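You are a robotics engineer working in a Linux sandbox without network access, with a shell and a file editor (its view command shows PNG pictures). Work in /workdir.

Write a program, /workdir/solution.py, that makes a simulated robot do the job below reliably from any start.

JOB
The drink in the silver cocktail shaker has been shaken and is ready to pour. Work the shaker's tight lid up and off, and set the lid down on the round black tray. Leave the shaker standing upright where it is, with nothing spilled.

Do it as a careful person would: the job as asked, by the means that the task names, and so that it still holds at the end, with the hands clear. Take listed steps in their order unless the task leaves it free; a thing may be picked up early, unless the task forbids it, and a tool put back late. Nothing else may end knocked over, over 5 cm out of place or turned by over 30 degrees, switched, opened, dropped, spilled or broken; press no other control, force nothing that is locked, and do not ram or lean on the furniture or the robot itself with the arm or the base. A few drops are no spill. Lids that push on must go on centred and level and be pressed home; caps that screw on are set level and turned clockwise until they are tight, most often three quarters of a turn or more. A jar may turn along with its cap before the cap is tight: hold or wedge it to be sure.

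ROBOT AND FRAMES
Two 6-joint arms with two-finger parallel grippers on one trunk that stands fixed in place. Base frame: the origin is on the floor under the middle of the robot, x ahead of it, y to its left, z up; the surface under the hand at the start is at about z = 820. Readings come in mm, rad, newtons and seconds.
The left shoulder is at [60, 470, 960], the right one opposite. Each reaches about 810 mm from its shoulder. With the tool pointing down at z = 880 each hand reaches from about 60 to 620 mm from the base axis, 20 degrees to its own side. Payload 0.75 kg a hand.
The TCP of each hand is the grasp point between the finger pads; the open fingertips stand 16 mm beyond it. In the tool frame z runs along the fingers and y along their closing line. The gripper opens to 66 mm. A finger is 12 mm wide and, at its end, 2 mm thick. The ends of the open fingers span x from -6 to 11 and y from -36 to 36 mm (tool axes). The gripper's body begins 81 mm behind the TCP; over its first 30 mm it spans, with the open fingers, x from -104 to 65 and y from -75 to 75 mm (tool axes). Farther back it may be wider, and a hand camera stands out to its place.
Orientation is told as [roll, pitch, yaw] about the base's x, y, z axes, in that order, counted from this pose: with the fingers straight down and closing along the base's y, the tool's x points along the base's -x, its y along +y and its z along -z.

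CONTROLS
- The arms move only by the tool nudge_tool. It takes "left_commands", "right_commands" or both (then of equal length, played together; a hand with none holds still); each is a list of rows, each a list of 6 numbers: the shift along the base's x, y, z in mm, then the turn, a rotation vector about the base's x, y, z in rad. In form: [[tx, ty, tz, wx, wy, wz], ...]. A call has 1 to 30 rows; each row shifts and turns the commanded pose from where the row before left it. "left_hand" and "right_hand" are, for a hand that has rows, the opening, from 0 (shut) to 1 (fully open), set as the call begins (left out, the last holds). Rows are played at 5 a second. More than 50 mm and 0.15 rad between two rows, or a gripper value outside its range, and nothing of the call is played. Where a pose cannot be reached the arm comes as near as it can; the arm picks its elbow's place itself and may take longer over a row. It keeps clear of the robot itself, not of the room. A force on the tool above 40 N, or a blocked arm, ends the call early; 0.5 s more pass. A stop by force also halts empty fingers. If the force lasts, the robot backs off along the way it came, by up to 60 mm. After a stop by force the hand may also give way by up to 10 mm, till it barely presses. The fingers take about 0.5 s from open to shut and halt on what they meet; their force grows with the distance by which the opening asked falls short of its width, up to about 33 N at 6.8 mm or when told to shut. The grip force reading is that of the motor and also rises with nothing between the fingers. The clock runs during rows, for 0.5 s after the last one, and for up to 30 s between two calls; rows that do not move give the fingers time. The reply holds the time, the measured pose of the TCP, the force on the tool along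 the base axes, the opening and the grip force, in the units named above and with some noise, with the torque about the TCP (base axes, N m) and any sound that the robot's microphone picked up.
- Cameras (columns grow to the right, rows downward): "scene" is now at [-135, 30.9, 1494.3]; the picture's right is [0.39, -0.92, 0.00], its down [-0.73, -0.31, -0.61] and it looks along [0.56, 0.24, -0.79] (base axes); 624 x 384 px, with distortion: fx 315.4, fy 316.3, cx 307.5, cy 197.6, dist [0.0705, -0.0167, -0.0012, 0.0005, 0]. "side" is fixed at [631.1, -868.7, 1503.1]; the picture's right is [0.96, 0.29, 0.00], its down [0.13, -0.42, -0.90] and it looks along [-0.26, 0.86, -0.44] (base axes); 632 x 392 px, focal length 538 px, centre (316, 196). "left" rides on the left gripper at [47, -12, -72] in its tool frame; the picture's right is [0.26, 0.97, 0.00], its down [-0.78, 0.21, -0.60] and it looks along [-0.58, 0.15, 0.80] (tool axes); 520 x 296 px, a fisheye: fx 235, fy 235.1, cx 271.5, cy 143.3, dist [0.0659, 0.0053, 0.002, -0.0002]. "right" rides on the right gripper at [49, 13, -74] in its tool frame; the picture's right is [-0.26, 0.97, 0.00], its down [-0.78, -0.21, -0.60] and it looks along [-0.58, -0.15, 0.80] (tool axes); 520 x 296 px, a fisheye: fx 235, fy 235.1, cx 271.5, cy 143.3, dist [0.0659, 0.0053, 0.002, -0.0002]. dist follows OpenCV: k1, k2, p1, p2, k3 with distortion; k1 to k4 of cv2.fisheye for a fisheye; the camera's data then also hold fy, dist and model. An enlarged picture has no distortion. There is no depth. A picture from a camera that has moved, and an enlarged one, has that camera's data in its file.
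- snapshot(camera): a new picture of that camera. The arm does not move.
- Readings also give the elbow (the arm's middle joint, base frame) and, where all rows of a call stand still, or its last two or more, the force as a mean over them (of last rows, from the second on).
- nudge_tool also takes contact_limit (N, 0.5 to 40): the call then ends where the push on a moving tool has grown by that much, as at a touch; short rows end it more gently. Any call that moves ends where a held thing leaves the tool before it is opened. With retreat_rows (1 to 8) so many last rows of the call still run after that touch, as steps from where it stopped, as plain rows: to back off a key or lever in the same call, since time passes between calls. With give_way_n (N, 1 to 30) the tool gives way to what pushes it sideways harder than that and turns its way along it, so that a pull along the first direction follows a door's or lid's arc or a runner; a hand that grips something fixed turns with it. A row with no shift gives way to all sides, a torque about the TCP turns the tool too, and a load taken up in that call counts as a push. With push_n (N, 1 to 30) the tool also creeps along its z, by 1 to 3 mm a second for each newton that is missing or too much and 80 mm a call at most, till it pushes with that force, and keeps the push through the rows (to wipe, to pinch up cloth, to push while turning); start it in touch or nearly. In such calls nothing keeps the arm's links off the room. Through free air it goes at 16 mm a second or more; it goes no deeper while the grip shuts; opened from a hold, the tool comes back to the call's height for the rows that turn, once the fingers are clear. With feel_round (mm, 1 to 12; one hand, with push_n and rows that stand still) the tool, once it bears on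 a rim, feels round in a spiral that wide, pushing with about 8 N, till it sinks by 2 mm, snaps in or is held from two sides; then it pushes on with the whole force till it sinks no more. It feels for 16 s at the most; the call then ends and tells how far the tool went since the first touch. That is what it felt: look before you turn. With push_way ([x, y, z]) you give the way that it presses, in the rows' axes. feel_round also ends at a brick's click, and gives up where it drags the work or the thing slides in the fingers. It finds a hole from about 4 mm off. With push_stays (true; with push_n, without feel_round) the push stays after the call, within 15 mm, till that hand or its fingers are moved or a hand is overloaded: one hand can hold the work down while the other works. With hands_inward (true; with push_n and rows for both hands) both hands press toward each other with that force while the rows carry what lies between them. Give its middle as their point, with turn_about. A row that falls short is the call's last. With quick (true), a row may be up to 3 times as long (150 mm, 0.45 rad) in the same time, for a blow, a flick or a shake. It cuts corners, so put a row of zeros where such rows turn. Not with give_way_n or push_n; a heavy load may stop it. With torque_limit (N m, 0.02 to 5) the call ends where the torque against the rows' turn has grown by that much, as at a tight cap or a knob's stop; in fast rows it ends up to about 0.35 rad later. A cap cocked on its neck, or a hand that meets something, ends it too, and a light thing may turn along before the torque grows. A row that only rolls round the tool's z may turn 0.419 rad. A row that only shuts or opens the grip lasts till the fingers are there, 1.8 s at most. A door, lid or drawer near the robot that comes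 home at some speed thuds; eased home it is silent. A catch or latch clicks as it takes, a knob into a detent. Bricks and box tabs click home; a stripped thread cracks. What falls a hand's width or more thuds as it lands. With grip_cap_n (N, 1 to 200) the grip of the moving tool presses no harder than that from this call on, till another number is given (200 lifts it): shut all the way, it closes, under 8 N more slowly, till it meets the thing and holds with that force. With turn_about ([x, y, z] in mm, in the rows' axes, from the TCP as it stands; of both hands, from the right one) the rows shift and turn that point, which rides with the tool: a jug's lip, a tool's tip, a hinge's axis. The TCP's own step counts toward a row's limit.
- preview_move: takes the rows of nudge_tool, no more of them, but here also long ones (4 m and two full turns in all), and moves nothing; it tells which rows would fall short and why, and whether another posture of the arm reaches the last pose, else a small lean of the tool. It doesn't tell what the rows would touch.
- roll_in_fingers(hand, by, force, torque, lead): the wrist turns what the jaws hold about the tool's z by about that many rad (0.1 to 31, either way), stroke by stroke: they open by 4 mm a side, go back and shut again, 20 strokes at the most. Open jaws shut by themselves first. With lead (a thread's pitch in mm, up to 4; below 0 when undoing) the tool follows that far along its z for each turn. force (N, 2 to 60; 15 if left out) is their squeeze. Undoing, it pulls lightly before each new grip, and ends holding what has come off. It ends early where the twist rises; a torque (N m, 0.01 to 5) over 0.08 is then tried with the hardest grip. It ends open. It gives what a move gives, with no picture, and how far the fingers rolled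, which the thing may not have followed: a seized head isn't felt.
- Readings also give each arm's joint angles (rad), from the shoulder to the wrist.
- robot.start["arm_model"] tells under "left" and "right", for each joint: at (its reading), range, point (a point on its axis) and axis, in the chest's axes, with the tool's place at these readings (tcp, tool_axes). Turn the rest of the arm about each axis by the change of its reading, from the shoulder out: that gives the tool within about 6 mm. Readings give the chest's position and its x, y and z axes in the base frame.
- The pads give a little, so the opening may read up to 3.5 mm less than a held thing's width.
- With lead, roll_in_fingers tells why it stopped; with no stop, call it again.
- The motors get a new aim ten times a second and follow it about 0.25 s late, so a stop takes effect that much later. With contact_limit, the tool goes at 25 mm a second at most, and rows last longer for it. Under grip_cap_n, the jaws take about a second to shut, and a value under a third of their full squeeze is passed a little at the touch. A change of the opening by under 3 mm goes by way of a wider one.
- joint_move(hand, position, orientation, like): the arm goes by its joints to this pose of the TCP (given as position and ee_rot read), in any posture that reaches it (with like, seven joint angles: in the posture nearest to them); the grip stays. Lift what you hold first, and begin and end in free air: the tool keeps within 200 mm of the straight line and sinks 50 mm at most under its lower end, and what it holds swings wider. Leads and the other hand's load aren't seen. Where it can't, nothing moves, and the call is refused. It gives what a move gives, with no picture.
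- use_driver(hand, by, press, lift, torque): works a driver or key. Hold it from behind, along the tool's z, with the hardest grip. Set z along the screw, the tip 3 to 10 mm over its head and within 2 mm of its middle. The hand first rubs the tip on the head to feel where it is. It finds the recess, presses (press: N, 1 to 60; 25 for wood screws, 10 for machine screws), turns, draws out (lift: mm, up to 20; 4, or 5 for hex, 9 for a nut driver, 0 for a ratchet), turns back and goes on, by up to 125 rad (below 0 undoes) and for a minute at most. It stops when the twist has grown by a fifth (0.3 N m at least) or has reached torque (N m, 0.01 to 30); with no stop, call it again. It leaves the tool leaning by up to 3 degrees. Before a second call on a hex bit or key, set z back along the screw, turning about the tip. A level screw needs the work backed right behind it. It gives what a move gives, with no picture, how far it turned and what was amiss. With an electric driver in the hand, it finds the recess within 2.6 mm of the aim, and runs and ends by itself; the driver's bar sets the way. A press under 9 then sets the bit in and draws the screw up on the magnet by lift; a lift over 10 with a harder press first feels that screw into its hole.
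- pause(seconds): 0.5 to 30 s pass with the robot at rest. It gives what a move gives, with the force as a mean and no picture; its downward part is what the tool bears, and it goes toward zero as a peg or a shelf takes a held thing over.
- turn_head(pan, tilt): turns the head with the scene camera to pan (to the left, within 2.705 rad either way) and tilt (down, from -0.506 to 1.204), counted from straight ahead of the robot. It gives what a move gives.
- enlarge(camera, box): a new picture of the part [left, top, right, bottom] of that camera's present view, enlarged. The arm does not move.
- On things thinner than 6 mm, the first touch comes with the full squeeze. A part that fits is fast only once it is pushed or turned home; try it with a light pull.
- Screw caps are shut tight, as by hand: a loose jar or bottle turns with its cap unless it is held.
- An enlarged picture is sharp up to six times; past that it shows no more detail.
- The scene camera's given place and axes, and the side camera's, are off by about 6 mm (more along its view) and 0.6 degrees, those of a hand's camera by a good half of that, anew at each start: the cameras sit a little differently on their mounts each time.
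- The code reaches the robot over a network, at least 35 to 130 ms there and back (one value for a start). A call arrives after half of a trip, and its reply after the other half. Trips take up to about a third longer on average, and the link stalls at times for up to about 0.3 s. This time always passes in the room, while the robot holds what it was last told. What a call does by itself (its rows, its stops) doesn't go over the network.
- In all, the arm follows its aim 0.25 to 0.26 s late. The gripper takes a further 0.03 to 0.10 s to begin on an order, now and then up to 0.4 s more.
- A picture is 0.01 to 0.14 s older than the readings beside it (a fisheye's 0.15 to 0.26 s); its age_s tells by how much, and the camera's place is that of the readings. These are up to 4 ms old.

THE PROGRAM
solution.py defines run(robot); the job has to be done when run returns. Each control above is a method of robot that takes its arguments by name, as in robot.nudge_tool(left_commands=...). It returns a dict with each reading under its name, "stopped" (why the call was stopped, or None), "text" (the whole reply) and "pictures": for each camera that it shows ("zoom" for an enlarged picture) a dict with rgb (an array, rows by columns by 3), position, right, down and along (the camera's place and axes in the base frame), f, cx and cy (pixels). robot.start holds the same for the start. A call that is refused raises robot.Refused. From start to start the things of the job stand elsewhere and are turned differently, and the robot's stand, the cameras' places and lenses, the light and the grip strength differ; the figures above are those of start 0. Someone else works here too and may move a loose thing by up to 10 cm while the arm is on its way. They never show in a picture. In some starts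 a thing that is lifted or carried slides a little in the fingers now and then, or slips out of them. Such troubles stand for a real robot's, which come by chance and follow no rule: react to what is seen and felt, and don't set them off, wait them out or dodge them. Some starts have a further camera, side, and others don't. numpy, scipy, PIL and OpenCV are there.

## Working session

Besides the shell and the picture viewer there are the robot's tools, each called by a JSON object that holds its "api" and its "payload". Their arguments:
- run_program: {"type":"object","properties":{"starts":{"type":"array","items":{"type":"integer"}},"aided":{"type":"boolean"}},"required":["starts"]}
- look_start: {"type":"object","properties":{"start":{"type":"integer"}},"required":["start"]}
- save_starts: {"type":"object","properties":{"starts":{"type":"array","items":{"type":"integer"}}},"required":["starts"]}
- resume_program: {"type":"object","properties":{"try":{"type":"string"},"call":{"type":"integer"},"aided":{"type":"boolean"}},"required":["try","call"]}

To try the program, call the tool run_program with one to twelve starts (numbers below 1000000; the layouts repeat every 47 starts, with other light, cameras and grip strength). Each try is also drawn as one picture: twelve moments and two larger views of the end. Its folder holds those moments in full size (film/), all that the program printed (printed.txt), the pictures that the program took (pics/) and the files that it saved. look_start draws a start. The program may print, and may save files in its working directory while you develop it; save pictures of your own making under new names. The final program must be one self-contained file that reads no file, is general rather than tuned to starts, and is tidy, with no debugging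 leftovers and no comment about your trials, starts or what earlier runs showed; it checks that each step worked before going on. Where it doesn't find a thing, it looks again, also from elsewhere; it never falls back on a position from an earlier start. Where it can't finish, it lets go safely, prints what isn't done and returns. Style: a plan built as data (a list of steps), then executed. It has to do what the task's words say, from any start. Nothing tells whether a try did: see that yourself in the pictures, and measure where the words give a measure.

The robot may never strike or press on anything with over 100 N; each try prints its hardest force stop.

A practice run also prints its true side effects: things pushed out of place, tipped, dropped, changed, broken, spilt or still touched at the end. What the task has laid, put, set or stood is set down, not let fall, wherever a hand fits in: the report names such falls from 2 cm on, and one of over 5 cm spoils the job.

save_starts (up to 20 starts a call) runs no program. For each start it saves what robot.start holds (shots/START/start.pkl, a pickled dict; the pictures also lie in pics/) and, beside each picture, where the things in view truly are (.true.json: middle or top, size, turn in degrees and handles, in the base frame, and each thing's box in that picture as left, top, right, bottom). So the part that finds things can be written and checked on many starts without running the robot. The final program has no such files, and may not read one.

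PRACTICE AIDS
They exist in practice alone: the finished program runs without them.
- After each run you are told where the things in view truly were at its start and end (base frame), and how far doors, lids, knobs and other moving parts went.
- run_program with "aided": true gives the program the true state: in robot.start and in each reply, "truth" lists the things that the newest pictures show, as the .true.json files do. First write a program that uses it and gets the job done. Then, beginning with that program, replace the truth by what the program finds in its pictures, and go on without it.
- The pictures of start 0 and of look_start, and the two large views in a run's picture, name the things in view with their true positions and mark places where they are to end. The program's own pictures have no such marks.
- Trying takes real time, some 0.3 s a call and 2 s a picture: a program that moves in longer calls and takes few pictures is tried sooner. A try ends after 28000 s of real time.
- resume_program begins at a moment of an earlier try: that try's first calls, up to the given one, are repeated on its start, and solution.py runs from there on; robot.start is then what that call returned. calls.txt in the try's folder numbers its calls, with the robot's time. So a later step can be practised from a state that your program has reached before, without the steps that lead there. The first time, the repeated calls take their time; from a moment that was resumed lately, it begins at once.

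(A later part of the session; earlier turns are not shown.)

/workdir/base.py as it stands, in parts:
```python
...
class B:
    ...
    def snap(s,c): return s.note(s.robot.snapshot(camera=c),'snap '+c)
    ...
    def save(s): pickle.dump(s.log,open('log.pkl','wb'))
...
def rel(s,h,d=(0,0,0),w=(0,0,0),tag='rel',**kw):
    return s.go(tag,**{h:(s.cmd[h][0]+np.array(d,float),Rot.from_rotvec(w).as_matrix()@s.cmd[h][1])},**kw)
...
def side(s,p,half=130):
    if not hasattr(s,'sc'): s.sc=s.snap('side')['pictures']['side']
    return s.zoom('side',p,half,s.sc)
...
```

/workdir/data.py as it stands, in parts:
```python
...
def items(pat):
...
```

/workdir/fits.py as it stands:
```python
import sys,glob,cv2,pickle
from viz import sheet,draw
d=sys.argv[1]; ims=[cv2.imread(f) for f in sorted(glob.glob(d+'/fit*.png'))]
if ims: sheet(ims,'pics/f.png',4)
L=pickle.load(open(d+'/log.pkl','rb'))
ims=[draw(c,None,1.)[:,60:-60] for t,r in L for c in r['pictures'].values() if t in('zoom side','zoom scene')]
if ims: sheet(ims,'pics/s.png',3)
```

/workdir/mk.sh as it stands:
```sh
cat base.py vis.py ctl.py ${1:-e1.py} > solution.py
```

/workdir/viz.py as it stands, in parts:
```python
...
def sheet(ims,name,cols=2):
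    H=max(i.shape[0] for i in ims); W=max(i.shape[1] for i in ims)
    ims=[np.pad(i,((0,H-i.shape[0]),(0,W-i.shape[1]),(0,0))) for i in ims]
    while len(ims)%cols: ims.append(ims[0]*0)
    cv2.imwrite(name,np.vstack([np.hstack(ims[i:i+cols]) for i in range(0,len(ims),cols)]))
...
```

```bash
cd /workdir && ls runs runs/009_start4 && cat runs/009_start4/calls.txt && cat runs/009_start4/log.txt | cut -c1-260
```

```text
runs:
003_start11
003_start9
004_start9
005_start4
006_start4
007_start4
008_start0
008_start1
008_start12
008_start18
008_start3
008_start6
008_start8
008_start9
009_start4

runs/009_start4:
calls.txt
film
film.png
fit01.png
fit02.png
fit03.png
fit04.png
fit05.png
fit06.png
fit07.png
fit08.png
log.pkl
log.txt
pics
printed.txt
solution.py
1 1.0 s nudge_tool
2 3.0 s joint_move
3 6.5 s joint_move
4 7.7 s joint_move
5 7.8 s enlarge
6 11.2 s nudge_tool
7 11.3 s enlarge
8 14.2 s nudge_tool
9 14.3 s enlarge
10 15.8 s snapshot
11 15.9 s enlarge
12 17.5 s nudge_tool
13 18.9 s nudge_tool
14 19.8 s nudge_tool
15 20.8 s nudge_tool
16 22.0 s nudge_tool
17 22.9 s nudge_tool
18 23.9 s nudge_tool
19 25.1 s nudge_tool
20 25.2 s enlarge
21 26.6 s enlarge
22 28.6 s nudge_tool
23 28.6 s enlarge
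24 29.9 s enlarge
25 31.7 s nudge_tool
26 32.7 s nudge_tool
27 32.7 s enlarge
28 36.0 s nudge_tool
29 37.0 s nudge_tool
30 37.1 s enlarge
31 39.9 s nudge_tool
32 40.9 s nudge_tool
33 42.4 s nudge_tool
34 43.4 s nudge_tool
35 43.5 s enlarge
36 44.7 s enlarge
37 46.6 s nudge_tool
38 46.7 s enlarge
[1] lift t=1.0 stop=None
    l p[ 308.1  175.1 1122.1] dp[-1.   1.2  1.3] dR[-0.3 -0.3  0. ] F[-10.9  14.  -12.7] M[-0.34, -0.27, -0.01] w65.9 g0.1
    r p[ 275.   -92.1 1156.9] dp[-0.7 -1.2  3.2] dR[ 0.5 -0.3 -0. ] F[-10.4 -19.1 -16.4] M[0.36, -0.22, -0.01] w65.9 g0.0
    cocktail shaker [383.0, 34.0, 903.0] yaw -86.0 tilt 0
    shaker lid [383.0, 34.0, 1005.0] yaw -86.0 tilt 0
[2] jm left t=3.0 stop=None
    l p[ 284.1  168.5 1120.8] dp[ 2.3 -2.1 -9.2] dR[1.3 1.3 0.5] F[ 7.3 -9.1  7.5] M[0.32, 0.34, 0.05] w65.9 g0.0
    r p[ 275.1  -91.9 1156.9] dp[-0.6 -1.   3.2] dR[ 0.5 -0.3 -0. ] F[-10.3 -16.1 -14.4] M[0.35, -0.23, 0.0] w65.9 g0.0
    cocktail shaker [383.0, 34.0, 903.0] yaw -86.0 tilt 0
    shaker lid [383.0, 34.0, 1005.0] yaw -86.0 tilt 0
[3] jm right t=6.5 stop=None
    l p[ 283.8  168.6 1120.4] dp[ 2.  -2.  -9.6] dR[1.4 1.1 0.1] F[ 5.1 -8.5  5.3] M[0.34, 0.18, 0.0] w65.9 g0.0
    r p[ 290.9 -108.4  986.7] dp[ -0.4   0.7 -13.3] dR[-1.6  1.3  0.3] F[ 8.  10.3 -2.7] M[-0.4, 0.21, 0.03] w65.9 g0.0
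    cocktail shaker [383.0, 34.0, 903.0] yaw -86.0 tilt 0
    shaker lid [383.0, 34.0, 1005.0] yaw -86.0 tilt 0
[4] jm right t=7.7 stop=None
    l p[ 283.8  168.7 1120.3] dp[ 2.  -1.9 -9.7] dR[1.4 1.1 0.1] F[ 5.7 -8.1  5.2] M[0.32, 0.26, 0.01] w65.9 g0.1
    r p[309.7 -79.  893.9] dp[-3.2 -3.5 -6.1] dR[-1.   0.8  0.1] F[-5.7 -7.   6.4] M[-0.36, 0.26, -0.05] w65.9 g0.0
    cocktail shaker [383.0, 34.0, 903.0] yaw -86.0 tilt 0
    shaker lid [383.0, 34.0, 1005.0] yaw -86.0 tilt 0
[5] zr t=None stop=None
    cocktail shaker [383.0, 34.0, 903.0] yaw -86.0 tilt 0
    shaker lid [383.0, 34.0, 1005.0] yaw -86.0 tilt 0
mount right [ 2.1 -0.8 -3.2] 0.36537835001945496
>> see right 0.226 pt [402.5  19.3 839.1] tilt [ 2.  -0.2] in tool [ -4.7 -25.4 143.5] tcp h 81.8 axis in tool [-66.6  -1.7 -23.3]
[6] reach t=11.2 stop=None
    l p[ 283.6  168.8 1120. ] dp[  1.8  -1.8 -10. ] dR[1.4 1.1 0.1] F[ 4.1 -6.6  3.9] M[0.28, 0.18, 0.02] w65.9 g0.1
    r p[357.1 -46.6 859.6] dp[-3.3 -3.9 -7. ] dR[-1.2  0.4  0.1] F[-6.2 -7.   6.8] M[-0.36, 0.25, -0.1] w65.9 g0.0
    cocktail shaker [383.0, 34.0, 903.0] yaw -86.0 tilt 0
    shaker lid [383.0, 34.0, 1005.0] yaw -86.0 tilt 0
>> reach right 1 [ 1.  -0.1  0. ]
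[7] zr t=None stop=None
    cocktail shaker [383.0, 34.0, 903.0] yaw -86.0 tilt 0
    shaker lid [383.0, 34.0, 1005.0] yaw -86.0 tilt 0
>> see right 0.198 pt [403.7  23.2 844.8] tilt [ 1.7 -0.6] in tool [-20.5   1.6  82.7] tcp h 44.1 axis in tool [-66.5  -0.4 -23.4]
[8] reach t=14.2 stop=None
    l p[ 283.4  168.9 1119.9] dp[  1.6  -1.7 -10.1] dR[1.3 1.1 0.1] F[ 3.1 -5.6  2.6] M[0.22, 0.18, 0.0] w65.9 g0.0
    r p[378.5 -13.  851.4] dp[-3.  -3.1 -6.8] dR[-0.9  0.6  0.1] F[-7.1 -9.7  4.5] M[0.36, -0.19, -0.07] w65.9 g0.1
    cocktail shaker [383.0, 34.0, 903.0] yaw -86.0 tilt 0
    shaker lid [383.0, 34.0, 1005.0] yaw -86.0 tilt 0
>> reach right 1 [-0.5  0.2  0.7]
[9] zr t=None stop=None
    cocktail shaker [383.0, 34.0, 903.0] yaw -86.0 tilt 0
    shaker lid [383.0, 34.0, 1005.0] yaw -86.0 tilt 0
>> see right 0.142 pt [406.6  26.6 844.9] tilt [ 2.4 -0.1] in tool [-13.4  -0.5  47.1] tcp h 35.4 axis in tool [-67.9   0.1 -22.1]
[10] snap side t=None stop=None
    cocktail shaker [383.0, 34.0, 903.0] yaw -86.0 tilt 0
    shaker lid [383.0, 34.0, 1005.0] yaw -86.0 tilt 0
[11] zoom side t=None stop=None
    cocktail shaker [383.0, 34.0, 903.0] yaw -86.0 tilt 0
    shaker lid [383.0, 34.0, 1005.0] yaw -86.0 tilt 0
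[12] reach t=17.5 stop=None
    l p[ 283.3  169.  1119.9] dp[  1.5  -1.6 -10.1] dR[1.3 1.1 0.1] F[ 3.9 -4.7  3.4] M[0.17, 0.15, 0.01] w65.9 g0.0
    r p[387.5   0.  849.8] dp[-3.9 -3.5 -6.7] dR[-0.6  0.3  0.2] F[-7.5 -9.7  4.7] M[0.35, -0.23, 0.09] w65.9 g0.0
    cocktail shaker [383.0, 34.0, 903.0] yaw -87.0 tilt 0
    shaker lid [383.0, 34.0, 1005.0] yaw -87.0 tilt 0
>> reach right 1 [ 0.2  0.6 -0.8]
[13] reach t=18.9 stop=None
    l p[ 283.2  169.1 1120. ] dp[  1.4  -1.5 -10. ] dR[1.3 1.1 0.1] F[ 3.9 -4.8  2.1] M[0.19, 0.11, 0.0] w65.9 g0.0
    r p[393.8   9.7 849. ] dp[-4.3 -2.3 -7.1] dR[-0.8  0.2  0.4] F[-7.9 -9.8  5. ] M[0.38, -0.22, -0.02] w65.9 g0.0
    cocktail shaker [386.0, 35.0, 903.0] yaw -89.0 tilt 0
    shaker lid [386.0, 35.0, 1005.0] yaw -89.0 tilt 0
[14] reach t=19.8 stop=None
    l p[ 283.2  169.1 1120. ] dp[  1.4  -1.5 -10. ] dR[1.3 1.1 0.1] F[ 3.6 -5.2  0.9] M[0.14, 0.1, 0.02] w65.9 g0.2
    r p[393.9   9.7 849. ] dp[-4.5 -1.2 -7.5] dR[-0.8  0.2  0.5] F[-6.5 -5.5  3.6] M[0.38, -0.21, -0.04] w65.9 g0.0
    cocktail shaker [386.0, 35.0, 903.0] yaw -89.0 tilt 0
    shaker lid [386.0, 35.0, 1005.0] yaw -89.0 tilt 0
[15] reach t=20.8 stop=None
    l p[ 283.2  169.1 1120.1] dp[ 1.4 -1.5 -9.9] dR[1.3 1.1 0.1] F[ 4.2 -3.9  1. ] M[0.13, 0.12, 0.0] w65.9 g0.0
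    r p[394.    9.8 848.9] dp[-4.7  0.1 -8. ] dR[-0.8  0.2  0.5] F[-5.2 -2.3  3.9] M[0.23, -0.07, -0.01] w65.9 g0.0
    cocktail shaker [386.0, 35.0, 903.0] yaw -89.0 tilt 0
    shaker lid [386.0, 35.0, 1005.0] yaw -89.0 tilt 0
>> reach right 2 [0.1 0.8 1.1]
[16] reach t=22.0 stop=None
    l p[ 283.1  169.1 1120.1] dp[ 1.3 -1.5 -9.9] dR[1.3 1.1 0.1] F[ 2.9 -4.2  1.3] M[0.14, 0.11, 0.03] w65.9 g0.1
    r p[398.5  13.4 849.6] dp[-4.9 -1.6 -7.6] dR[-0.6  0.5  0.3] F[ -9.7 -11.9   4.9] M[0.37, -0.23, 0.09] w65.9 g0.1
    cocktail shaker [389.0, 35.0, 903.0] yaw -93.0 tilt 0
    shaker lid [389.0, 35.0, 1005.0] yaw -93.0 tilt 0
[17] reach t=22.9 stop=None
    l p[ 283.1  169.2 1120.2] dp[ 1.3 -1.4 -9.8] dR[1.2 1.  0.1] F[ 3.2 -3.6  0.8] M[0.15, 0.08, -0.01] w65.9 g0.0
    r p[399.6  14.4 849.9] dp[-4.  -2.3 -7. ] dR[-0.6  0.5  0.2] F[ -7.8 -11.5   4.2] M[0.35, -0.29, 0.14] w65.9 g0.1
    cocktail shaker [389.0, 35.0, 903.0] yaw -93.0 tilt 0
    shaker lid [389.0, 35.0, 1005.0] yaw -93.0 tilt 0
[18] reach t=23.9 stop=None
    l p[ 283.1  169.2 1120.2] dp[ 1.3 -1.4 -9.8] dR[1.2 1.  0.1] F[ 2.4 -3.9  1. ] M[0.12, 0.07, 0.02] w65.9 g0.0
    r p[399.7  14.6 849.7] dp[-3.1 -2.9 -6.5] dR[-0.6  0.5  0. ] F[-6.5 -9.7  5.9] M[0.2, -0.15, 0.15] w65.9 g0.0
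    cocktail shaker [389.0, 35.0, 903.0] yaw -93.0 tilt 0
    shaker lid [389.0, 35.0, 1005.0] yaw -93.0 tilt 0
>> reach right 2 [-0.5 -1.1 -0.1]
[19] reach t=25.1 stop=None
    l p[ 283.1  169.2 1120.3] dp[ 1.3 -1.4 -9.7] dR[1.2 1.  0.1] F[ 2.8 -3.8  0.9] M[0.09, 0.08, 0.01] w65.9 g0.1
    r p[401.9  20.3 848.6] dp[-3.3 -2.6 -7. ] dR[-0.5  0.5  0.1] F[ -8.6 -10.4   4.6] M[0.37, -0.19, -0.06] w65.9 g0.1
    cocktail shaker [389.0, 35.0, 903.0] yaw -94.0 tilt 0
    shaker lid [389.0, 35.0, 1005.0] yaw -94.0 tilt 0
>> reach right 1 [0.4 0.4 0.3]
[20] zr t=None stop=None
    cocktail shaker [389.0, 35.0, 903.0] yaw -94.0 tilt 0
    shaker lid [389.0, 35.0, 1005.0] yaw -94.0 tilt 0
>> see right 0.074 pt [408.7  25.6 846.7] tilt [3.4 0.1] in tool [-1.7 -2.6  8.3] tcp h 31.5 axis in tool [-67.8  -0.7 -22.1]
[21] zoom side t=None stop=None
    cocktail shaker [389.0, 35.0, 903.0] yaw -94.0 tilt 0
    shaker lid [389.0, 35.0, 1005.0] yaw -94.0 tilt 0
[22] rel t=28.6 stop=None
    l p[ 282.9  169.3 1120.5] dp[ 1.1 -1.3 -9.5] dR[1.2 1.  0.1] F[ 3.  -3.1  1.2] M[0.07, 0.05, -0.01] w65.9 g0.0
    r p[402.2  20.9 848.2] dp[-3.  -2.  -7.4] dR[-0.8  0.6  0.2] F[-5.8 -9.2  3.4] M[0.41, -0.34, 0.12] w63.7 g29.5
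    cocktail shaker [389.0, 36.0, 903.0] yaw -94.0 tilt 0
    shaker lid [389.0, 36.0, 1005.0] yaw -94.0 tilt 0
[23] zr t=None stop=None
    cocktail shaker [389.0, 36.0, 903.0] yaw -94.0 tilt 0
    shaker lid [389.0, 36.0, 1005.0] yaw -94.0 tilt 0
>> see right 0.065 pt [409.4  26.6 846.1] tilt [3.3 0.9] in tool [-1.8 -2.7  8.9] tcp h 31.6 axis in tool [-68.2  -0.3 -21.8]
[24] zoom side t=None stop=None
    cocktail shaker [390.0, 36.0, 903.0] yaw -94.0 tilt 0
    shaker lid [390.0, 36.0, 1005.0] yaw -94.0 tilt 0
[25] reach t=31.7 stop=None
    l p[ 315.7  124.4 1032.7] dp[-0.7  0.7 -1.8] dR[0.3 0.1 0.2] F[1.6 0.3 8.2] M[0.33, 0.34, 0.01] w65.9 g0.0
    r p[402.4  21.1 848.2] dp[-2.8 -1.8 -7.4] dR[-0.8  0.6  0. ] F[-4.6 -6.4  3.8] M[0.35, -0.3, 0.1] w63.7 g28.6
    cocktail shaker [390.0, 36.0, 903.0] yaw -94.0 tilt 0
    shaker lid [390.0, 36.0, 1005.0] yaw -94.0 tilt 0
[26] reach t=32.7 stop=None
    l p[ 316.7  123.7 1022.5] dp[-1.5  2.  -4.3] dR[0.3 0.1 0.1] F[-5.2  6.7 -1.4] M[-0.36, -0.2, -0.02] w65.9 g0.1
    r p[402.4  21.1 848.2] dp[-2.8 -1.8 -7.4] dR[-0.8  0.6  0. ] F[-3.5 -6.7  3.5] M[0.33, -0.29, 0.09] w63.7 g29.2
    cocktail shaker [390.0, 36.0, 903.0] yaw -94.0 tilt 0
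    shaker lid [390.0, 36.0, 1005.0] yaw -94.0 tilt 0
>> reach left 1 [2.9 0.1 0.4]
[27] zl t=None stop=None
    cocktail shaker [390.0, 36.0, 903.0] yaw -94.0 tilt 0
    shaker lid [390.0, 36.0, 1005.0] yaw -94.0 tilt 0
mount left [ 4.4  0.8 -3.4] 0.30100351572036743
>> see left 0.218 pt [ 402.2   46.  1016.5] tilt [3.4 1.1] in tool [-68.4  22.7  90.5] tcp h 205.3 axis in tool [-50.9   3.4 -38.9]
[28] reach t=36.0 stop=None
    l p[ 372.9   81.8 1026.5] dp[-3.3  2.6 -7.3] dR[ 0.6  0.6 -0.1] F[-10.1   9.1  -4.3] M[-0.3, -0.34, 0.06] w65.9 g0.0
    r p[402.6  21.3 848.2] dp[-2.6 -1.6 -7.4] dR[-0.8  0.6  0. ] F[-3.3 -5.   3.3] M[0.23, -0.2, 0.04] w63.7 g29.8
    cocktail shaker [390.0, 36.0, 903.0] yaw -94.0 tilt 0
    shaker lid [390.0, 36.0, 1005.0] yaw -94.0 tilt 0
[29] reach t=37.0 stop=None
    l p[ 375.3   80.3 1028.6] dp[-2.7  1.7 -8.3] dR[ 0.6  0.6 -0.1] F[-11.    9.9  -4. ] M[-0.28, -0.33, 0.03] w65.9 g0.0
    r p[402.6  21.3 848.2] dp[-2.6 -1.6 -7.4] dR[-0.8  0.6  0. ] F[-3.6 -5.3  3.4] M[0.19, -0.17, 0.09] w63.7 g28.8
    cocktail shaker [390.0, 36.0, 903.0] yaw -94.0 tilt 0
    shaker lid [390.0, 36.0, 1005.0] yaw -94.0 tilt 0
>> reach left 2 [-0.  -0.   1.5]
[30] zl t=None stop=None
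    cocktail shaker [390.0, 36.0, 903.0] yaw -94.0 tilt 0
    shaker lid [390.0, 36.0, 1005.0] yaw -94.0 tilt 0
>> see left 0.169 pt [ 398.7   40.7 1020. ] tilt [4.3 1.1] in tool [-23.6  -6.1  39.9] tcp h 210.6 axis in tool [-50.    0.5 -40. ]
[31] reach t=39.9 stop=None
    l p[ 388.7   58.9 1029.3] dp[-1.   4.  -8.6] dR[0.8 0.5 0.1] F[-8.7 12.1 -3.7] M[-0.34, -0.28, 0.03] w65.9 g0.0
    r p[402.7  21.4 848.2] dp[-2.5 -1.5 -7.4] dR[-0.8  0.6  0. ] F[-3.5 -3.6  3.7] M[0.16, -0.14, 0.04] w63.7 g28.9
    cocktail shaker [390.0, 36.0, 903.0] yaw -94.0 tilt 0
    shaker lid [390.0, 36.0, 1005.0] yaw -94.0 tilt 0
[32] reach t=40.9 stop=None
    l p[ 387.2   55.9 1029.3] dp[-0.7  3.4 -8.8] dR[0.8 0.5 0.1] F[-8.5 12.2 -4. ] M[-0.22, -0.11, 0.02] w65.9 g0.1
    r p[402.7  21.4 848.2] dp[-2.5 -1.5 -7.4] dR[-0.8  0.6  0. ] F[-3.3 -4.5  3.2] M[0.16, -0.12, 0.04] w63.7 g29.3
    cocktail shaker [390.0, 36.0, 903.0] yaw -94.0 tilt 0
    shaker lid [390.0, 36.0, 1005.0] yaw -94.0 tilt 0
>> reach left 2 [-0.2 -0.2  0.7]
[33] reach t=42.4 stop=None
    l p[ 395.    41.4 1026.6] dp[-3.1  1.6 -9.3] dR[ 0.7  0.7 -0.1] F[-11.5  11.2  -4.6] M[-0.29, -0.34, 0.08] w65.9 g0.1
    r p[402.7  21.4 848.2] dp[-2.5 -1.5 -7.4] dR[-0.8  0.6  0. ] F[-2.8 -3.5  4.1] M[0.09, -0.12, 0.07] w63.7 g29.2
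    cocktail shaker [390.0, 36.0, 903.0] yaw -94.0 tilt 0
    shaker lid [390.0, 36.0, 1005.0] yaw -94.0 tilt 0
[34] reach t=43.4 stop=None
    l p[ 397.5   42.8 1027.1] dp[-3.   1.2 -9.2] dR[ 0.8  0.7 -0.2] F[-10.7  10.3  -4.6] M[-0.29, -0.31, 0.11] w65.9 g0.1
    r p[403.   21.6 848.4] dp[-2.2 -1.3 -7.2] dR[-0.8  0.6  0. ] F[-3.4 -3.3  3.1] M[0.12, -0.13, 0.08] w63.7 g29.5
    cocktail shaker [390.0, 36.0, 903.0] yaw -94.0 tilt 0
    shaker lid [390.0, 36.0, 1005.0] yaw -94.0 tilt 0
>> reach left 2 [-0.3 -0.1  0.3]
[35] zl t=None stop=None
    cocktail shaker [390.0, 36.0, 903.0] yaw -94.0 tilt 0
    shaker lid [390.0, 36.0, 1005.0] yaw -94.0 tilt 0
>> see left 0.115 pt [ 397.3   40.3 1020.7] tilt [4.4 1.5] in tool [ 3.6 -1.2  5.8] tcp h 209.5 axis in tool [-49.6   0.2 -40.4]
[36] zoom side t=None stop=None
    cocktail shaker [390.0, 36.0, 903.0] yaw -94.0 tilt 0
    shaker lid [390.0, 36.0, 1005.0] yaw -94.0 tilt 0
[37] rel t=46.6 stop=None
    l p[ 397.6   42.2 1027.3] dp[-2.9  0.6 -9. ] dR[ 0.8  0.7 -0.2] F[-10.1   8.7  -0.1] M[-0.12, -0.24, 0.13] w31.9 g29.0
    r p[403.3  21.7 848.6] dp[-1.9 -1.2 -7. ] dR[-0.6  0.7 -0.2] F[-1.2 -1.6  2.9] M[0.13, -0.07, 0.06] w63.7 g29.1
    cocktail shaker [391.0, 37.0, 903.0] yaw -94.0 tilt 1
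    shaker lid [392.0, 37.0, 1005.0] yaw -94.0 tilt 1
[38] zoom side t=None stop=None
    cocktail shaker [391.0, 37.0, 903.0] yaw -94.0 tilt 1
    shaker lid [392.0, 37.0, 1005.0] yaw -94.0 tilt 1
```

```bash
cd /workdir && cat > e2.py <<'EOF'
def run(robot):
    b=B(robot); b.mount={}
    for h,dp in (('left',[-2.9,.6,-9]),('right',[-1.9,-1.2,-7])):
        b.cmd[h]=(b.cmd[h][0]-dp,b.cmd[h][1])
    b.snap('scene')
    b.rel('right',(0,0,-12),hold=2)
    for i in range(10):
        b.rel('left',(0,0,5),hold=2,tag=f'pull{i}')
        if i in (3,6,9): b.side([390,36,940],170)
    b.save()
EOF
sh mk.sh e2.py; python -c "
import pickle
L=pickle.load(open('runs/009_start4/log.pkl','rb'))
print(L[36][1]['text']); print(L[36][1].keys()); print(L[36][1]['truth'])"
```

```text
time_s: 46.6
left_position: [397.6, 42.2, 1027.3]
left_ee_rot: [-0.11, -0.836, -0.824]
left_force: [-10.1, 8.7, -0.1]
left_mean force: [-9.54, 9.39, -0.4]
left_moment: [-0.12, -0.24, 0.13]
left_width: 31.9
left_grasp_force: 29.0
left_joint angles: [0.876, 0.168, 0.0, 1.691, 0.164, 0.449, -0.113]
left_elbow: [132.7, 385.8, 1246.1]
right_position: [403.3, 21.7, 848.6]
right_ee_rot: [0.092, -1.143, 0.874]
right_force: [-1.2, -1.6, 2.9]
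right_mean force: [-1.47, -2.18, 3.07]
right_moment: [0.13, -0.07, 0.06]
right_width: 63.7
right_grasp_force: 29.1
right_joint angles: [0.955, 0.646, 0.0, 1.812, -0.042, -0.461, 0.072]
right_elbow: [193.7, -282.2, 1161.2]
left joints allow a turn about the tool's z of: [2.967, -3.142]
chest position: [-0.2, 0.0, 960.0]
chest axes: [[1.0, 0.0, 0.0001], [0.0, 1.0, 0.0], [-0.0001, 0.0, 1.0]]
head pan, tilt: [0.265, 0.995]
dict_keys(['stopped', 'text', 'time_s', 'left_position', 'left_ee_rot', 'left_force', 'left_mean force', 'left_moment', 'left_width', 'left_grasp_force', 'left_joint angles', 'left_elbow', 'right_position', 'right_ee_rot', 'right_force', 'right_mean force', 'right_moment', 'right_width', 'right_grasp_force', 'right_joint angles', 'right_elbow', "left joints allow a turn about the tool's z of", 'chest position', 'chest axes', 'head pan, tilt', 'truth', 'pictures'])
[{'name': 'cocktail shaker', 'centre': [391.0, 37.0, 903.0], 'size': [83.0, 81.0, 165.0], 'yaw': -94.0, 'tilt': 1, 'foot_top_z': [820.0, 986.0]}, {'name': 'round tray', 'centre': [479.0, 368.0, 832.0], 'size': [350.0, 350.0, 24.0], 'yaw': 168.0, 'tilt': 0, 'foot_top_z': [820.0, 844.0]}, {'name': 'shaker lid', 'centre': [392.0, 37.0, 1005.0], 'size': [90.0, 90.0, 57.0], 'yaw': -94.0, 'tilt': 1, 'foot_top_z': [976.0, 1034.0]}, {'name': 'shot glass', 'centre': [635.0, 33.0, 850.0], 'size': [50.0, 49.0, 60.0], 'yaw': -90.0, 'tilt': 0, 'foot_top_z': [820.0, 880.0]}, {'name': 'shot glass', 'centre': [635.0, 113.0, 850.0], 'size': [50.0, 49.0, 60.0], 'yaw': -90.0, 'tilt': 0, 'foot_top_z': [820.0, 880.0]}, {'name': 'cocktail cherry', 'centre': [629.0, -84.0, 833.0], 'size': [21.0, 20.0, 19.0], 'yaw': -40.0, 'tilt': 0, 'foot_top_z': [824.0, 843.0]}, {'name': 'cocktail cherry', 'centre': [661.0, -50.0, 833.0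], 'size': [21.0, 20.0, 19.0], 'yaw': -90.0, 'tilt': 0, 'foot_top_z': [824.0, 843.0]}, {'name': 'garnish dish', 'centre': [645.0, -120.0, 835.0], 'size': [200.0, 90.0, 30.0], 'yaw': -88.0, 'tilt': 0, 'foot_top_z': [820.0, 850.0]}, {'name': 'cocktail cherry', 'centre': [629.0, -152.0, 833.0], 'size': [21.0, 20.0, 19.0], 'yaw': 60.0, 'tilt': 0, 'foot_top_z': [824.0, 843.0]}, {'name': 'cocktail cherry', 'centre': [661.0, -118.0, 833.0], 'size': [21.0, 20.0, 19.0], 'yaw': 10.0, 'tilt': 0, 'foot_top_z': [824.0, 843.0]}, {'name': 'cocktail cherry', 'centre': [661.0, -186.0, 833.0], 'size': [21.0, 20.0, 19.0], 'yaw': 110.0, 'tilt': 0, 'foot_top_z': [824.0, 843.0]}, {'name': 'right glass cupboard door', 'centre': [381.0, -44.0, 439.0], 'handles': [[334.0, 134.0, 655.0]], 'moves': 'turns', 'axis': [0.0, 0.0, 1.0], 'pivot': [372.0, -268.0, 438.0], 'now': 0.0, 'shut_open': [0.0, 108.0]}]
```

{"api": "resume_program", "payload": {"try": "009_start4", "call": 37, "aided": true}}

```text
start 4: the program ran to its end; ended at 60 s after 16 calls; force stops 0; side effects: shaker is still touched; shaker/cap is still touched; picture: runs/010_start4/film.png
truly, at the start (base frame, mm): cocktail shaker middle [383.0, 34.0, 903.0], turned -86.0 degrees; round tray middle [479.0, 368.0, 832.0], turned 168.0 degrees; shaker lid middle [383.0, 34.0, 1005.0], turned -86.0 degrees; shot glass middle [635.0, 113.0, 850.0], turned -90.0 degrees; shot glass middle [635.0, 33.0, 850.0], turned -90.0 degrees
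truly, at the end (base frame, mm): cocktail shaker middle [392.0, 38.0, 903.0], turned -94.0 degrees; round tray middle [479.0, 368.0, 832.0], turned 168.0 degrees; shaker lid middle [394.0, 38.0, 1023.0], turned -96.0 degrees; shot glass middle [635.0, 33.0, 850.0], turned -90.0 degrees; shot glass middle [635.0, 113.0, 850.0], turned -90.0 degrees; cocktail cherry middle [629.0, -84.0, 833.0], turned -40.0 degrees; cocktail cherry middle [661.0, -50.0, 833.0], turned -90.0 degrees; garnish dish middle [645.0, -120.0, 835.0], turned -88.0 degrees; cocktail cherry middle [629.0, -152.0, 833.0], turned 60.0 degrees; cocktail cherry middle [661.0, -118.0, 833.0], turned 10.0 degrees; cocktail cherry middle [661.0, -186.0, 833.0], turned 110.0 degrees; right glass cupboard door middle [381.0, -44.0, 439.0], turned to 0.0 degrees (shut 0.0, open 108.0)
truly, parts that move: right glass cupboard door turns from 0 (shut) to 108 (open) degrees: 0 at the start, 0 to 0 on the way, 0 at the end
```

```bash
cd /workdir && cat runs/010_start4/log.txt | cut -c1-200; python fits.py runs/010_start4
```

```text
[1] snap scene t=None stop=None
    cocktail shaker [391.0, 36.0, 903.0] yaw -94.0 tilt 1
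    shaker lid [392.0, 37.0, 1005.0] yaw -94.0 tilt 1
[2] rel t=47.7 stop=None
    l p[ 398.2   42.2 1027.8] dp[-2.8  0.7 -9.3] dR[ 0.3 -0.2 -0.2] F[-6.3  6.4 -0.9] M[0.29, -0.08, 0.11] w31.8 g28.9
    r p[404.7  22.2 848.1] dp[-0.8 -0.2  4.4] dR[ 0.9 -0.6  0. ] F[-6.4 -9.9 12.6] M[-0.3, 0.16, -0.04] w63.4 g29.0
    cocktail shaker [392.0, 37.0, 903.0] yaw -94.0 tilt 0
    shaker lid [392.0, 38.0, 1005.0] yaw -95.0 tilt 0
[3] pull0 t=48.9 stop=None
    l p[ 398.1   42.6 1028. ] dp[ -2.9   1.1 -14.1] dR[ 0.5 -0.  -0.2] F[-9.7 10.9 -6.9] M[-0.34, -0.44, 0.19] w31.8 g28.6
    r p[404.8  22.4 848.1] dp[-0.7  0.   4.4] dR[ 0.9 -0.8  0.1] F[-6.5 -9.  11.6] M[-0.28, 0.19, -0.04] w63.4 g28.5
    cocktail shaker [392.0, 37.0, 903.0] yaw -94.0 tilt 0
    shaker lid [392.0, 38.0, 1005.0] yaw -95.0 tilt 0
[4] pull1 t=50.1 stop=None
    l p[ 397.8   43.9 1028.1] dp[ -3.2   2.4 -19. ] dR[ 1.1  0.5 -0.3] F[-11.1  11.8 -10.6] M[-0.39, -0.42, 0.18] w31.8 g28.5
    r p[404.8  23.1 848.3] dp[-0.7  0.7  4.6] dR[ 0.8 -1.   0.1] F[-6.4 -9.7 12.8] M[-0.3, 0.19, -0.15] w63.4 g29.3
    cocktail shaker [392.0, 38.0, 903.0] yaw -94.0 tilt 0
    shaker lid [392.0, 39.0, 1005.0] yaw -95.0 tilt 0
[5] pull2 t=51.2 stop=None
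    l p[ 398.7   42.  1033.7] dp[ -2.3   0.5 -18.4] dR[ 0.8  0.5 -0.2] F[-7.6  8.1 -7.9] M[-0.35, -0.28, 0.05] w31.8 g28.8
    r p[405.   23.2 848. ] dp[-0.5  0.8  4.3] dR[ 1.  -0.8  0. ] F[-6.8 -8.  11.9] M[-0.14, 0.16, -0.01] w63.4 g29.5
    cocktail shaker [392.0, 38.0, 903.0] yaw -94.0 tilt 0
    shaker lid [393.0, 37.0, 1011.0] yaw -94.0 tilt 1
    # heard: pop
[6] pull3 t=52.4 stop=None
    l p[ 399.3   42.1 1035.8] dp[ -1.7   0.6 -21.3] dR[ 1.   0.6 -0. ] F[-6.6  8.  -8.8] M[-0.34, -0.22, 0.12] w31.8 g28.8
    r p[405.1  23.3 848. ] dp[-0.4  0.9  4.3] dR[ 1.  -0.8  0. ] F[-5.8 -8.4 12.2] M[-0.07, 0.14, -0.01] w63.4 g29.1
    cocktail shaker [392.0, 38.0, 903.0] yaw -94.0 tilt 0
    shaker lid [393.0, 37.0, 1013.0] yaw -94.0 tilt 1
[7] snap side t=None stop=None
    cocktail shaker [392.0, 38.0, 903.0] yaw -94.0 tilt 0
    shaker lid [393.0, 37.0, 1013.0] yaw -94.0 tilt 1
[8] zoom side t=None stop=None
    cocktail shaker [392.0, 38.0, 903.0] yaw -94.0 tilt 0
    shaker lid [393.0, 37.0, 1013.0] yaw -94.0 tilt 1
[9] pull4 t=53.8 stop=None
    l p[ 399.7   41.6 1039.2] dp[ -1.3   0.1 -22.9] dR[ 1.2  0.8 -0.1] F[-4.4  5.7 -8.4] M[-0.33, -0.25, 0.04] w31.8 g29.0
    r p[405.2  23.4 848. ] dp[-0.3  1.   4.3] dR[ 1.  -0.8  0. ] F[-5.7 -7.8 12. ] M[-0.05, 0.15, -0.04] w63.4 g28.9
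    cocktail shaker [392.0, 38.0, 903.0] yaw -94.0 tilt 0
    shaker lid [393.0, 37.0, 1016.0] yaw -94.0 tilt 1
[10] pull5 t=55.5 stop=None
    l p[ 399.7   41.2 1044.2] dp[ -1.3  -0.3 -22.9] dR[ 1.3  0.9 -0.1] F[-4.6  3.8 -8.4] M[-0.39, -0.25, 0.1] w31.9 g29.1
    r p[405.3  23.5 847.9] dp[-0.2  1.1  4.2] dR[ 0.9 -0.8  0.1] F[-4.9 -5.9 12. ] M[-0.11, 0.14, -0.05] w63.4 g29.7
    cocktail shaker [392.0, 38.0, 903.0] yaw -94.0 tilt 0
    shaker lid [392.0, 39.0, 1007.0] yaw -96.0 tilt 0
[11] pull6 t=56.7 stop=None
    l p[ 399.9   41.2 1047.2] dp[ -1.1  -0.3 -24.9] dR[ 1.5  1.  -0.3] F[-3.1  3.6 -8.7] M[-0.36, -0.24, 0.01] w31.9 g29.1
    r p[405.3  23.5 847.9] dp[-0.2  1.1  4.2] dR[ 1.  -0.9  0.1] F[-5.1 -6.8 10.7] M[-0.03, 0.11, 0.06] w63.4 g28.7
    cocktail shaker [392.0, 38.0, 903.0] yaw -94.0 tilt 0
    shaker lid [392.0, 39.0, 1009.0] yaw -96.0 tilt 0
[12] zoom side t=None stop=None
    cocktail shaker [392.0, 38.0, 903.0] yaw -94.0 tilt 0
    shaker lid [392.0, 39.0, 1010.0] yaw -96.0 tilt 0
[13] pull7 t=58.0 stop=None
    l p[ 400.1   40.6 1051.6] dp[ -0.9  -0.9 -25.5] dR[ 1.6  0.9 -0.3] F[-2.2  2.7 -8.5] M[-0.37, -0.26, 0.08] w31.8 g28.7
    r p[405.5  23.6 847.9] dp[0.  1.2 4.2] dR[ 1.  -0.9  0.1] F[-4.8 -6.9 11.7] M[-0.09, 0.12, 0.03] w63.4 g28.6
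    cocktail shaker [392.0, 38.0, 903.0] yaw -94.0 tilt 0
    shaker lid [393.0, 38.0, 1014.0] yaw -96.0 tilt 1
[14] pull8 t=59.2 stop=None
    l p[ 400.7   40.6 1055.3] dp[ -0.3  -0.9 -26.8] dR[ 1.7  1.  -0.2] F[-2.1  2.8 -9.7] M[-0.36, -0.22, 0.06] w31.8 g28.9
    r p[405.5  23.7 847.9] dp[0.  1.3 4.2] dR[ 1.  -0.9  0.1] F[-4.7 -5.6 11.2] M[-0.08, 0.12, 0.02] w63.4 g28.6
    cocktail shaker [392.0, 38.0, 903.0] yaw -94.0 tilt 0
    shaker lid [393.0, 38.0, 1018.0] yaw -96.0 tilt 1
[15] pull9 t=60.4 stop=None
    l p[ 401.2   40.1 1061. ] dp[  0.2  -1.4 -26.1] dR[ 1.7  1.  -0.2] F[-0.6  0.5 -8.8] M[-0.26, -0.2, 0.03] w31.8 g29.1
    r p[405.5  23.7 847.9] dp[0.  1.3 4.2] dR[ 1.  -0.9  0.1] F[-4.4 -5.7 11.1] M[-0.07, 0.09, -0.02] w63.4 g29.2
    cocktail shaker [392.0, 38.0, 903.0] yaw -94.0 tilt 0
    shaker lid [394.0, 38.0, 1023.0] yaw -96.0 tilt 1
[16] zoom side t=None stop=None
    cocktail shaker [392.0, 38.0, 903.0] yaw -94.0 tilt 0
    shaker lid [394.0, 38.0, 1023.0] yaw -96.0 tilt 1
```

View /workdir/pics/s.png

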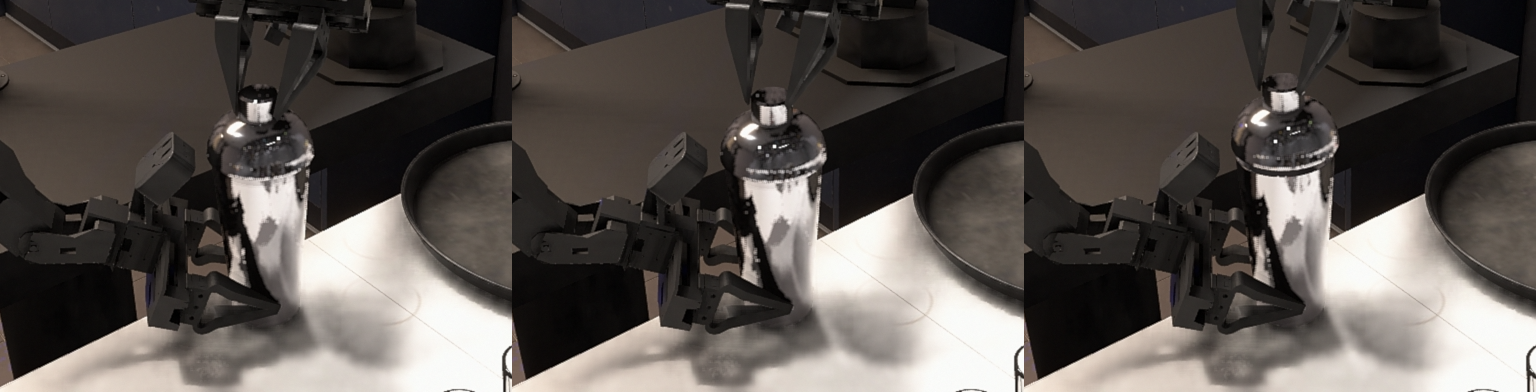

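```bash
cd /workdir && python -c "
import pickle,cv2,numpy as np
from viz import sheet
L=pickle.load(open('runs/010_start4/log.pkl','rb'))
ims=[cv2.resize(np.ascontiguousarray((255*(c['rgb'][20:200,230:400,::-1]/255.)**.6).astype(np.uint8)),None,fx=3.2,fy=3.2,interpolation=cv2.INTER_CUBIC) for t,r in L for c in r['pictures'].values() if t=='zoom side']
sheet(ims,'pics/s.png',3)
for i in (4,9): print(L[i][1]['text'][-600:]); print({k:v for k,v in L[i][1].items() if k not in('text','pictures','truth') and not k.startswith(('left_','right_'))})
"
```

```text
143, 0.494, -0.091]
left_elbow: [129.9, 386.3, 1242.6]
right_position: [405.0, 23.2, 848.0]
right_ee_rot: [0.093, -1.169, 0.874]
right_force: [-6.8, -8.0, 11.9]
right_mean force: [-7.0, -9.01, 12.5]
right_moment: [-0.14, 0.16, -0.01]
right_width: 63.4
right_grasp_force: 29.5
right_joint angles: [0.955, 0.66, 0.0, 1.808, -0.04, -0.497, 0.066]
right_elbow: [192.8, -282.6, 1159.4]
left joints allow a turn about the tool's z of: [2.967, -3.142]
chest position: [-0.2, -0.1, 960.0]
chest axes: [[1.0, 0.0, 0.0002], [0.0, 1.0, 0.0001], [-0.0002, -0.0001, 1.0]]
head pan, tilt: [0.265, 0.995]
heard: pop
{'stopped': None, 'time_s': 51.2, "left joints allow a turn about the tool's z of": [2.967, -3.142], 'chest position': [-0.2, -0.1, 960.0], 'chest axes': [[1.0, 0.0, 0.0002], [0.0, 1.0, 0.0001], [-0.0002, -0.0001, 1.0]], 'head pan, tilt': [0.265, 0.995], 'heard': 'pop'}
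.618, 0.133, 0.546, -0.079]
left_elbow: [129.9, 386.3, 1242.6]
right_position: [405.3, 23.5, 847.9]
right_ee_rot: [0.089, -1.169, 0.878]
right_force: [-4.9, -5.9, 12.0]
right_mean force: [-5.48, -7.06, 11.65]
right_moment: [-0.11, 0.14, -0.05]
right_width: 63.4
right_grasp_force: 29.7
right_joint angles: [0.955, 0.661, 0.0, 1.806, -0.04, -0.497, 0.065]
right_elbow: [192.8, -279.5, 1160.7]
left joints allow a turn about the tool's z of: [2.967, -3.142]
chest position: [-0.2, -0.1, 960.0]
chest axes: [[1.0, 0.0, 0.0001], [0.0, 1.0, 0.0001], [-0.0001, -0.0001, 1.0]]
head pan, tilt: [0.265, 0.995]
{'stopped': None, 'time_s': 55.5, "left joints allow a turn about the tool's z of": [2.967, -3.142], 'chest position': [-0.2, -0.1, 960.0], 'chest axes': [[1.0, 0.0, 0.0001], [0.0, 1.0, 0.0001], [-0.0001, -0.0001, 1.0]], 'head pan, tilt': [0.265, 0.995]}
```

View /workdir/pics/s.png

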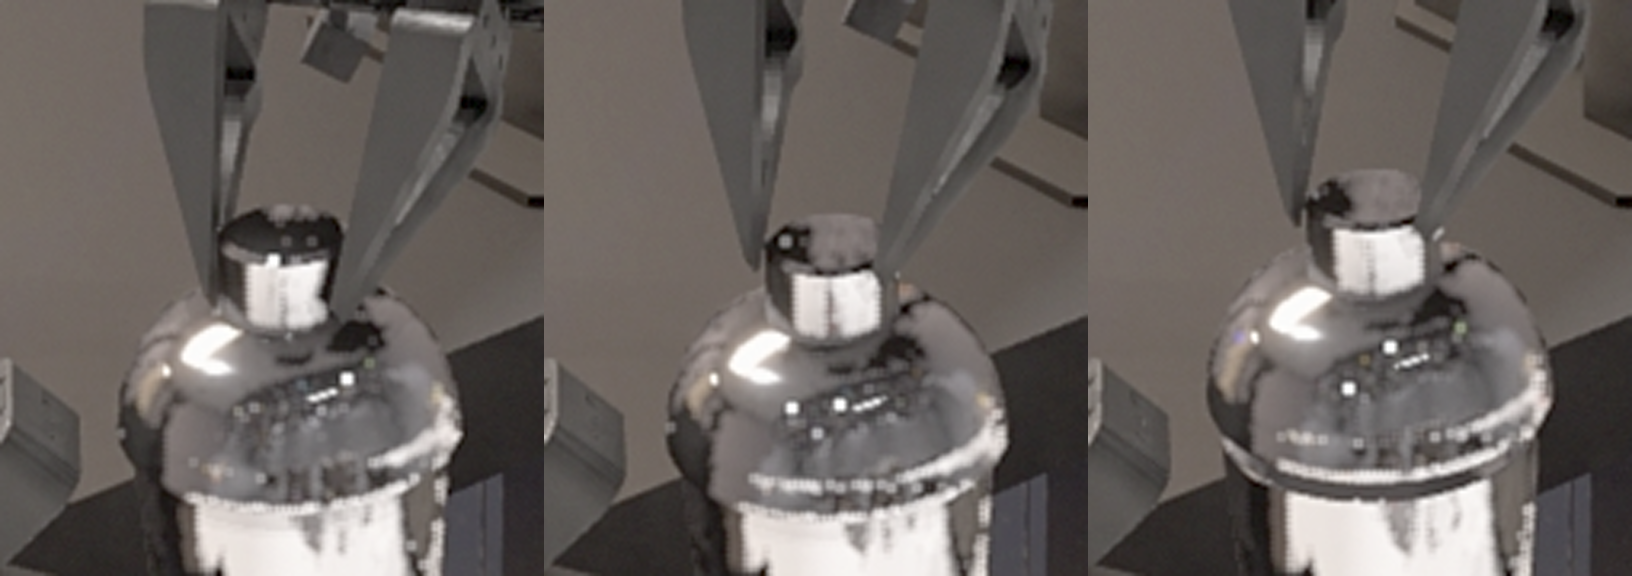

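```bash
cd /workdir && python -c "
import pickle,numpy as np,glob,json
np.set_printoptions(precision=3,suppress=True,linewidth=170)
for s in (0,7):
  M=pickle.load(open(f'shots/{s}/start.pkl','rb'))['arm_model']
  for h in M:
    if not isinstance(M[h],dict): print(h,M[h]); continue
    print(s,h)
    for i in range(7): print(i,M[h]['at'][i],M[h]['range'][i],M[h]['point'][i],M[h]['axis'][i])
    print(M[h]['tcp'],M[h]['tool_axes'])
for s in range(30):
    T={}
    for f in glob.glob(f'shots/{s}/pics/*.true.json'):
        j=json.load(open(f)); j=j if isinstance(j,list) else j.get('things',j)
        for t in j: T[(t['name'],tuple(t.get('centre',t.get('top',[]))))]=t
    S=[np.array(k[1]) for k in T if k[0]=='cocktail shaker'][0]; Y=[np.array(k[1]) for k in T if k[0]=='round tray'][0]
    near=sorted([(np.hypot(*(np.array(k[1])-S)[:2]),k[0],(np.array(k[1])-S)[:2].astype(int).tolist()) for k in T if k[1] and k[1][2]>815 and 'shaker' not in k[0] and 'cherry' not in k[0] and 'tray' not in k[0]])[:4]
    st=pickle.load(open(f'shots/{s}/start.pkl','rb'))
    print(s,S[:2].astype(int),Y[:2].astype(int),[(n[:8],d) for _,n,d in near])
"
```

```text
0 left
0 1.0465 [-3.05433, 3.05433] [60.0, 470.0, -48.0] [0.0, 0.0, -1.0]
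1 0.23283 [-1.81514, 1.22173] [60.0, 470.0, 0.0] [0.8656, 0.5007, 0.0]
2 0.0 [0.0, 0.0] [60.0, 470.0, 0.0] [0.0, 0.0, 0.0]
3 1.16204 [0.03491, 3.10669] [123.7, 359.9, 278.2] [0.8656, 0.5007, 0.0]
4 0.00122 [-3.05433, 3.05433] [222.2, 189.5, 313.2] [-0.4929, 0.8523, -0.175]
5 1.75982 [-1.8326, 2.19911] [271.5, 104.2, 330.7] [0.8658, 0.5005, -0.0012]
6 1.04475 [-3.05433, 3.05433] [270.7, 105.4, 225.9] [0.0076, -0.0108, 0.9999]
[270.1, 106.4, 130.9] [[-1.0, 0.0012, 0.0068], [0.0012, 0.9999, 0.0108], [-0.0068, 0.0108, -0.9999]]
0 right
0 1.04179 [-3.05433, 3.05433] [60.0, -470.0, -48.1] [0.0, 0.0, 1.0]
1 0.14923 [-1.81514, 1.22173] [60.0, -470.0, 0.0] [-0.8633, 0.5047, 0.0]
2 0.0 [0.0, 0.0] [60.0, -470.0, 0.0] [0.0, 0.0, 0.0]
3 1.27601 [0.03491, 3.10669] [112.2, -380.7, 287.8] [-0.8633, 0.5047, 0.0]
4 0.00035 [-3.05433, 3.05433] [212.1, -209.9, 316.8] [0.4994, 0.8541, 0.1451]
5 1.72718 [-1.8326, 2.19911] [262.0, -124.4, 331.4] [-0.8633, 0.5047, 0.0004]
6 1.03987 [-3.05433, 3.05433] [261.4, -125.4, 226.6] [-0.0057, -0.0091, -0.9999]
[261.0, -126.3, 131.6] [[-1.0, -0.0011, 0.005], [-0.0012, 1.0, -0.009], [-0.005, -0.0091, -0.9999]]
7 left
0 1.06221 [-3.05433, 3.05433] [60.0, 470.0, -48.1] [0.0, 0.0, -1.0]
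1 0.37821 [-1.81514, 1.22173] [60.0, 470.0, 0.0] [0.8734, 0.487, 0.0]
2 0.0 [0.0, 0.0] [60.0, 470.0, 0.0] [0.0, 0.0, 0.0]
3 0.94632 [0.03491, 3.10669] [140.9, 324.9, 256.8] [0.8734, 0.487, 0.0]
4 0.00017 [-3.05433, 3.05433] [235.4, 155.5, 305.6] [-0.4723, 0.847, -0.2439]
5 1.83068 [-1.8326, 2.19911] [282.6, 70.8, 330.0] [0.8734, 0.487, -0.0002]
6 1.05959 [-3.05433, 3.05433] [281.9, 72.0, 225.3] [0.0068, -0.0117, 0.9999]
[281.3, 73.2, 130.3] [[-1.0, 0.0018, 0.006], [0.0018, 0.9999, 0.0117], [-0.006, 0.0117, -0.9999]]
7 right
0 0.86516 [-3.05433, 3.05433] [60.0, -470.0, -48.0] [0.0, 0.0, 1.0]
1 0.048 [-1.81514, 1.22173] [60.0, -470.0, 0.0] [-0.7612, 0.6485, 0.0]
2 0.0 [0.0, 0.0] [60.0, -470.0, 0.0] [0.0, 0.0, 0.0]
3 1.40778 [0.03491, 3.10669] [107.9, -413.8, 296.8] [-0.7612, 0.6485, 0.0]
4 -0.00017 [-3.05433, 3.05433] [236.7, -262.5, 319.8] [0.6442, 0.7562, 0.1149]
5 1.69768 [-1.8326, 2.19911] [301.2, -186.9, 331.3] [-0.7612, 0.6485, -0.0001]
6 0.86341 [-3.05433, 3.05433] [300.4, -187.9, 226.5] [-0.0076, -0.0091, -0.9999]
[299.7, -188.7, 131.5] [[-1.0, -0.0009, 0.0068], [-0.0009, 1.0, -0.0091], [-0.0068, -0.0091, -0.9999]]
0 [358  -3] [447 285] [('shot gla', [227, 21]), ('shot gla', [227, -59]), ('garnish ', [237, -217])]
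1 [440  78] [515 341] [('shot gla', [195, -7]), ('shot gla', [195, -87])]
2 [356  82] [602 366] [('shot gla', [229, -26]), ('shot gla', [229, 54]), ('garnish ', [239, -252])]
3 [490 -73] [677 335] [('garnish ', [155, -97])]
4 [383  34] [479 368] [('shot gla', [252, -1]), ('shot gla', [252, 79])]
5 [402 -36] [530 264] []
6 [422 107] [475 427] [('shot gla', [213, -30]), ('shot gla', [213, 50])]
7 [446 -65] [590 308] [('garnish ', [199, -155])]
8 [430 186] [529 463] []
9 [ 512 -126] [532 278] [('shot gla', [123, 69]), ('shot gla', [123, 149])]
10 [430  -6] [505 295] []
11 [506 -62] [482 357] []
12 [589  47] [598 336] []
13 [ 501 -122] [653 233] []
14 [383  58] [573 359] [('shot gla', [252, -37])]
15 [483 -65] [531 302] [('shot gla', [166, 45]), ('shot gla', [166, 125])]
16 [505 -57] [482 363] [('shot gla', [130, 52]), ('shot gla', [130, 132])]
17 [473 106] [469 474] [('shot gla', [162, 21]), ('shot gla', [162, 101])]
18 [331 -48] [411 359] [('shot gla', [254, 76]), ('shot gla', [254, 156]), ('garnish ', [264, -172])]
19 [502  73] [430 351] [('shot gla', [107, 37]), ('shot gla', [107, -43]), ('garnish ', [93, -243])]
20 [436 136] [513 399] [('shot gla', [199, 13]), ('shot gla', [199, -67]), ('sugar gl', [-6, 553])]
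21 [470  -4] [576 368] []
22 [477  37] [460 430] [('shot gla', [108, 25]), ('shot gla', [108, 105]), ('garnish ', [118, -207])]
23 [559 -79] [585 322] [('garnish ', [136, -91])]
24 [439  26] [535 290] []
25 [482  31] [547 344] []
26 [ 409 -111] [552 302] [('shot gla', [226, 184])]
27 [575 -29] [536 383] []
28 [420 189] [499 448] [('bar spoo', [135, -629])]
29 [426 -34] [630 426] [('shot gla', [209, 97]), ('garnish ', [219, -136]), ('shot gla', [209, 177])]
```

```bash
cd /workdir && python -c "
import pickle,cv2,numpy as np
from viz import sheet
ims=[]
for s in range(0,30,2):
    st=pickle.load(open(f'shots/{s}/start.pkl','rb')); im=np.ascontiguousarray(st['pictures']['scene']['rgb'][...,::-1]); cv2.putText(im,str(s)+str(st['head pan, tilt']),(5,20),0,.6,(0,255,255),2); ims.append(im)
sheet(ims,'pics/s.png',3)"
```

```text
(no output)
```

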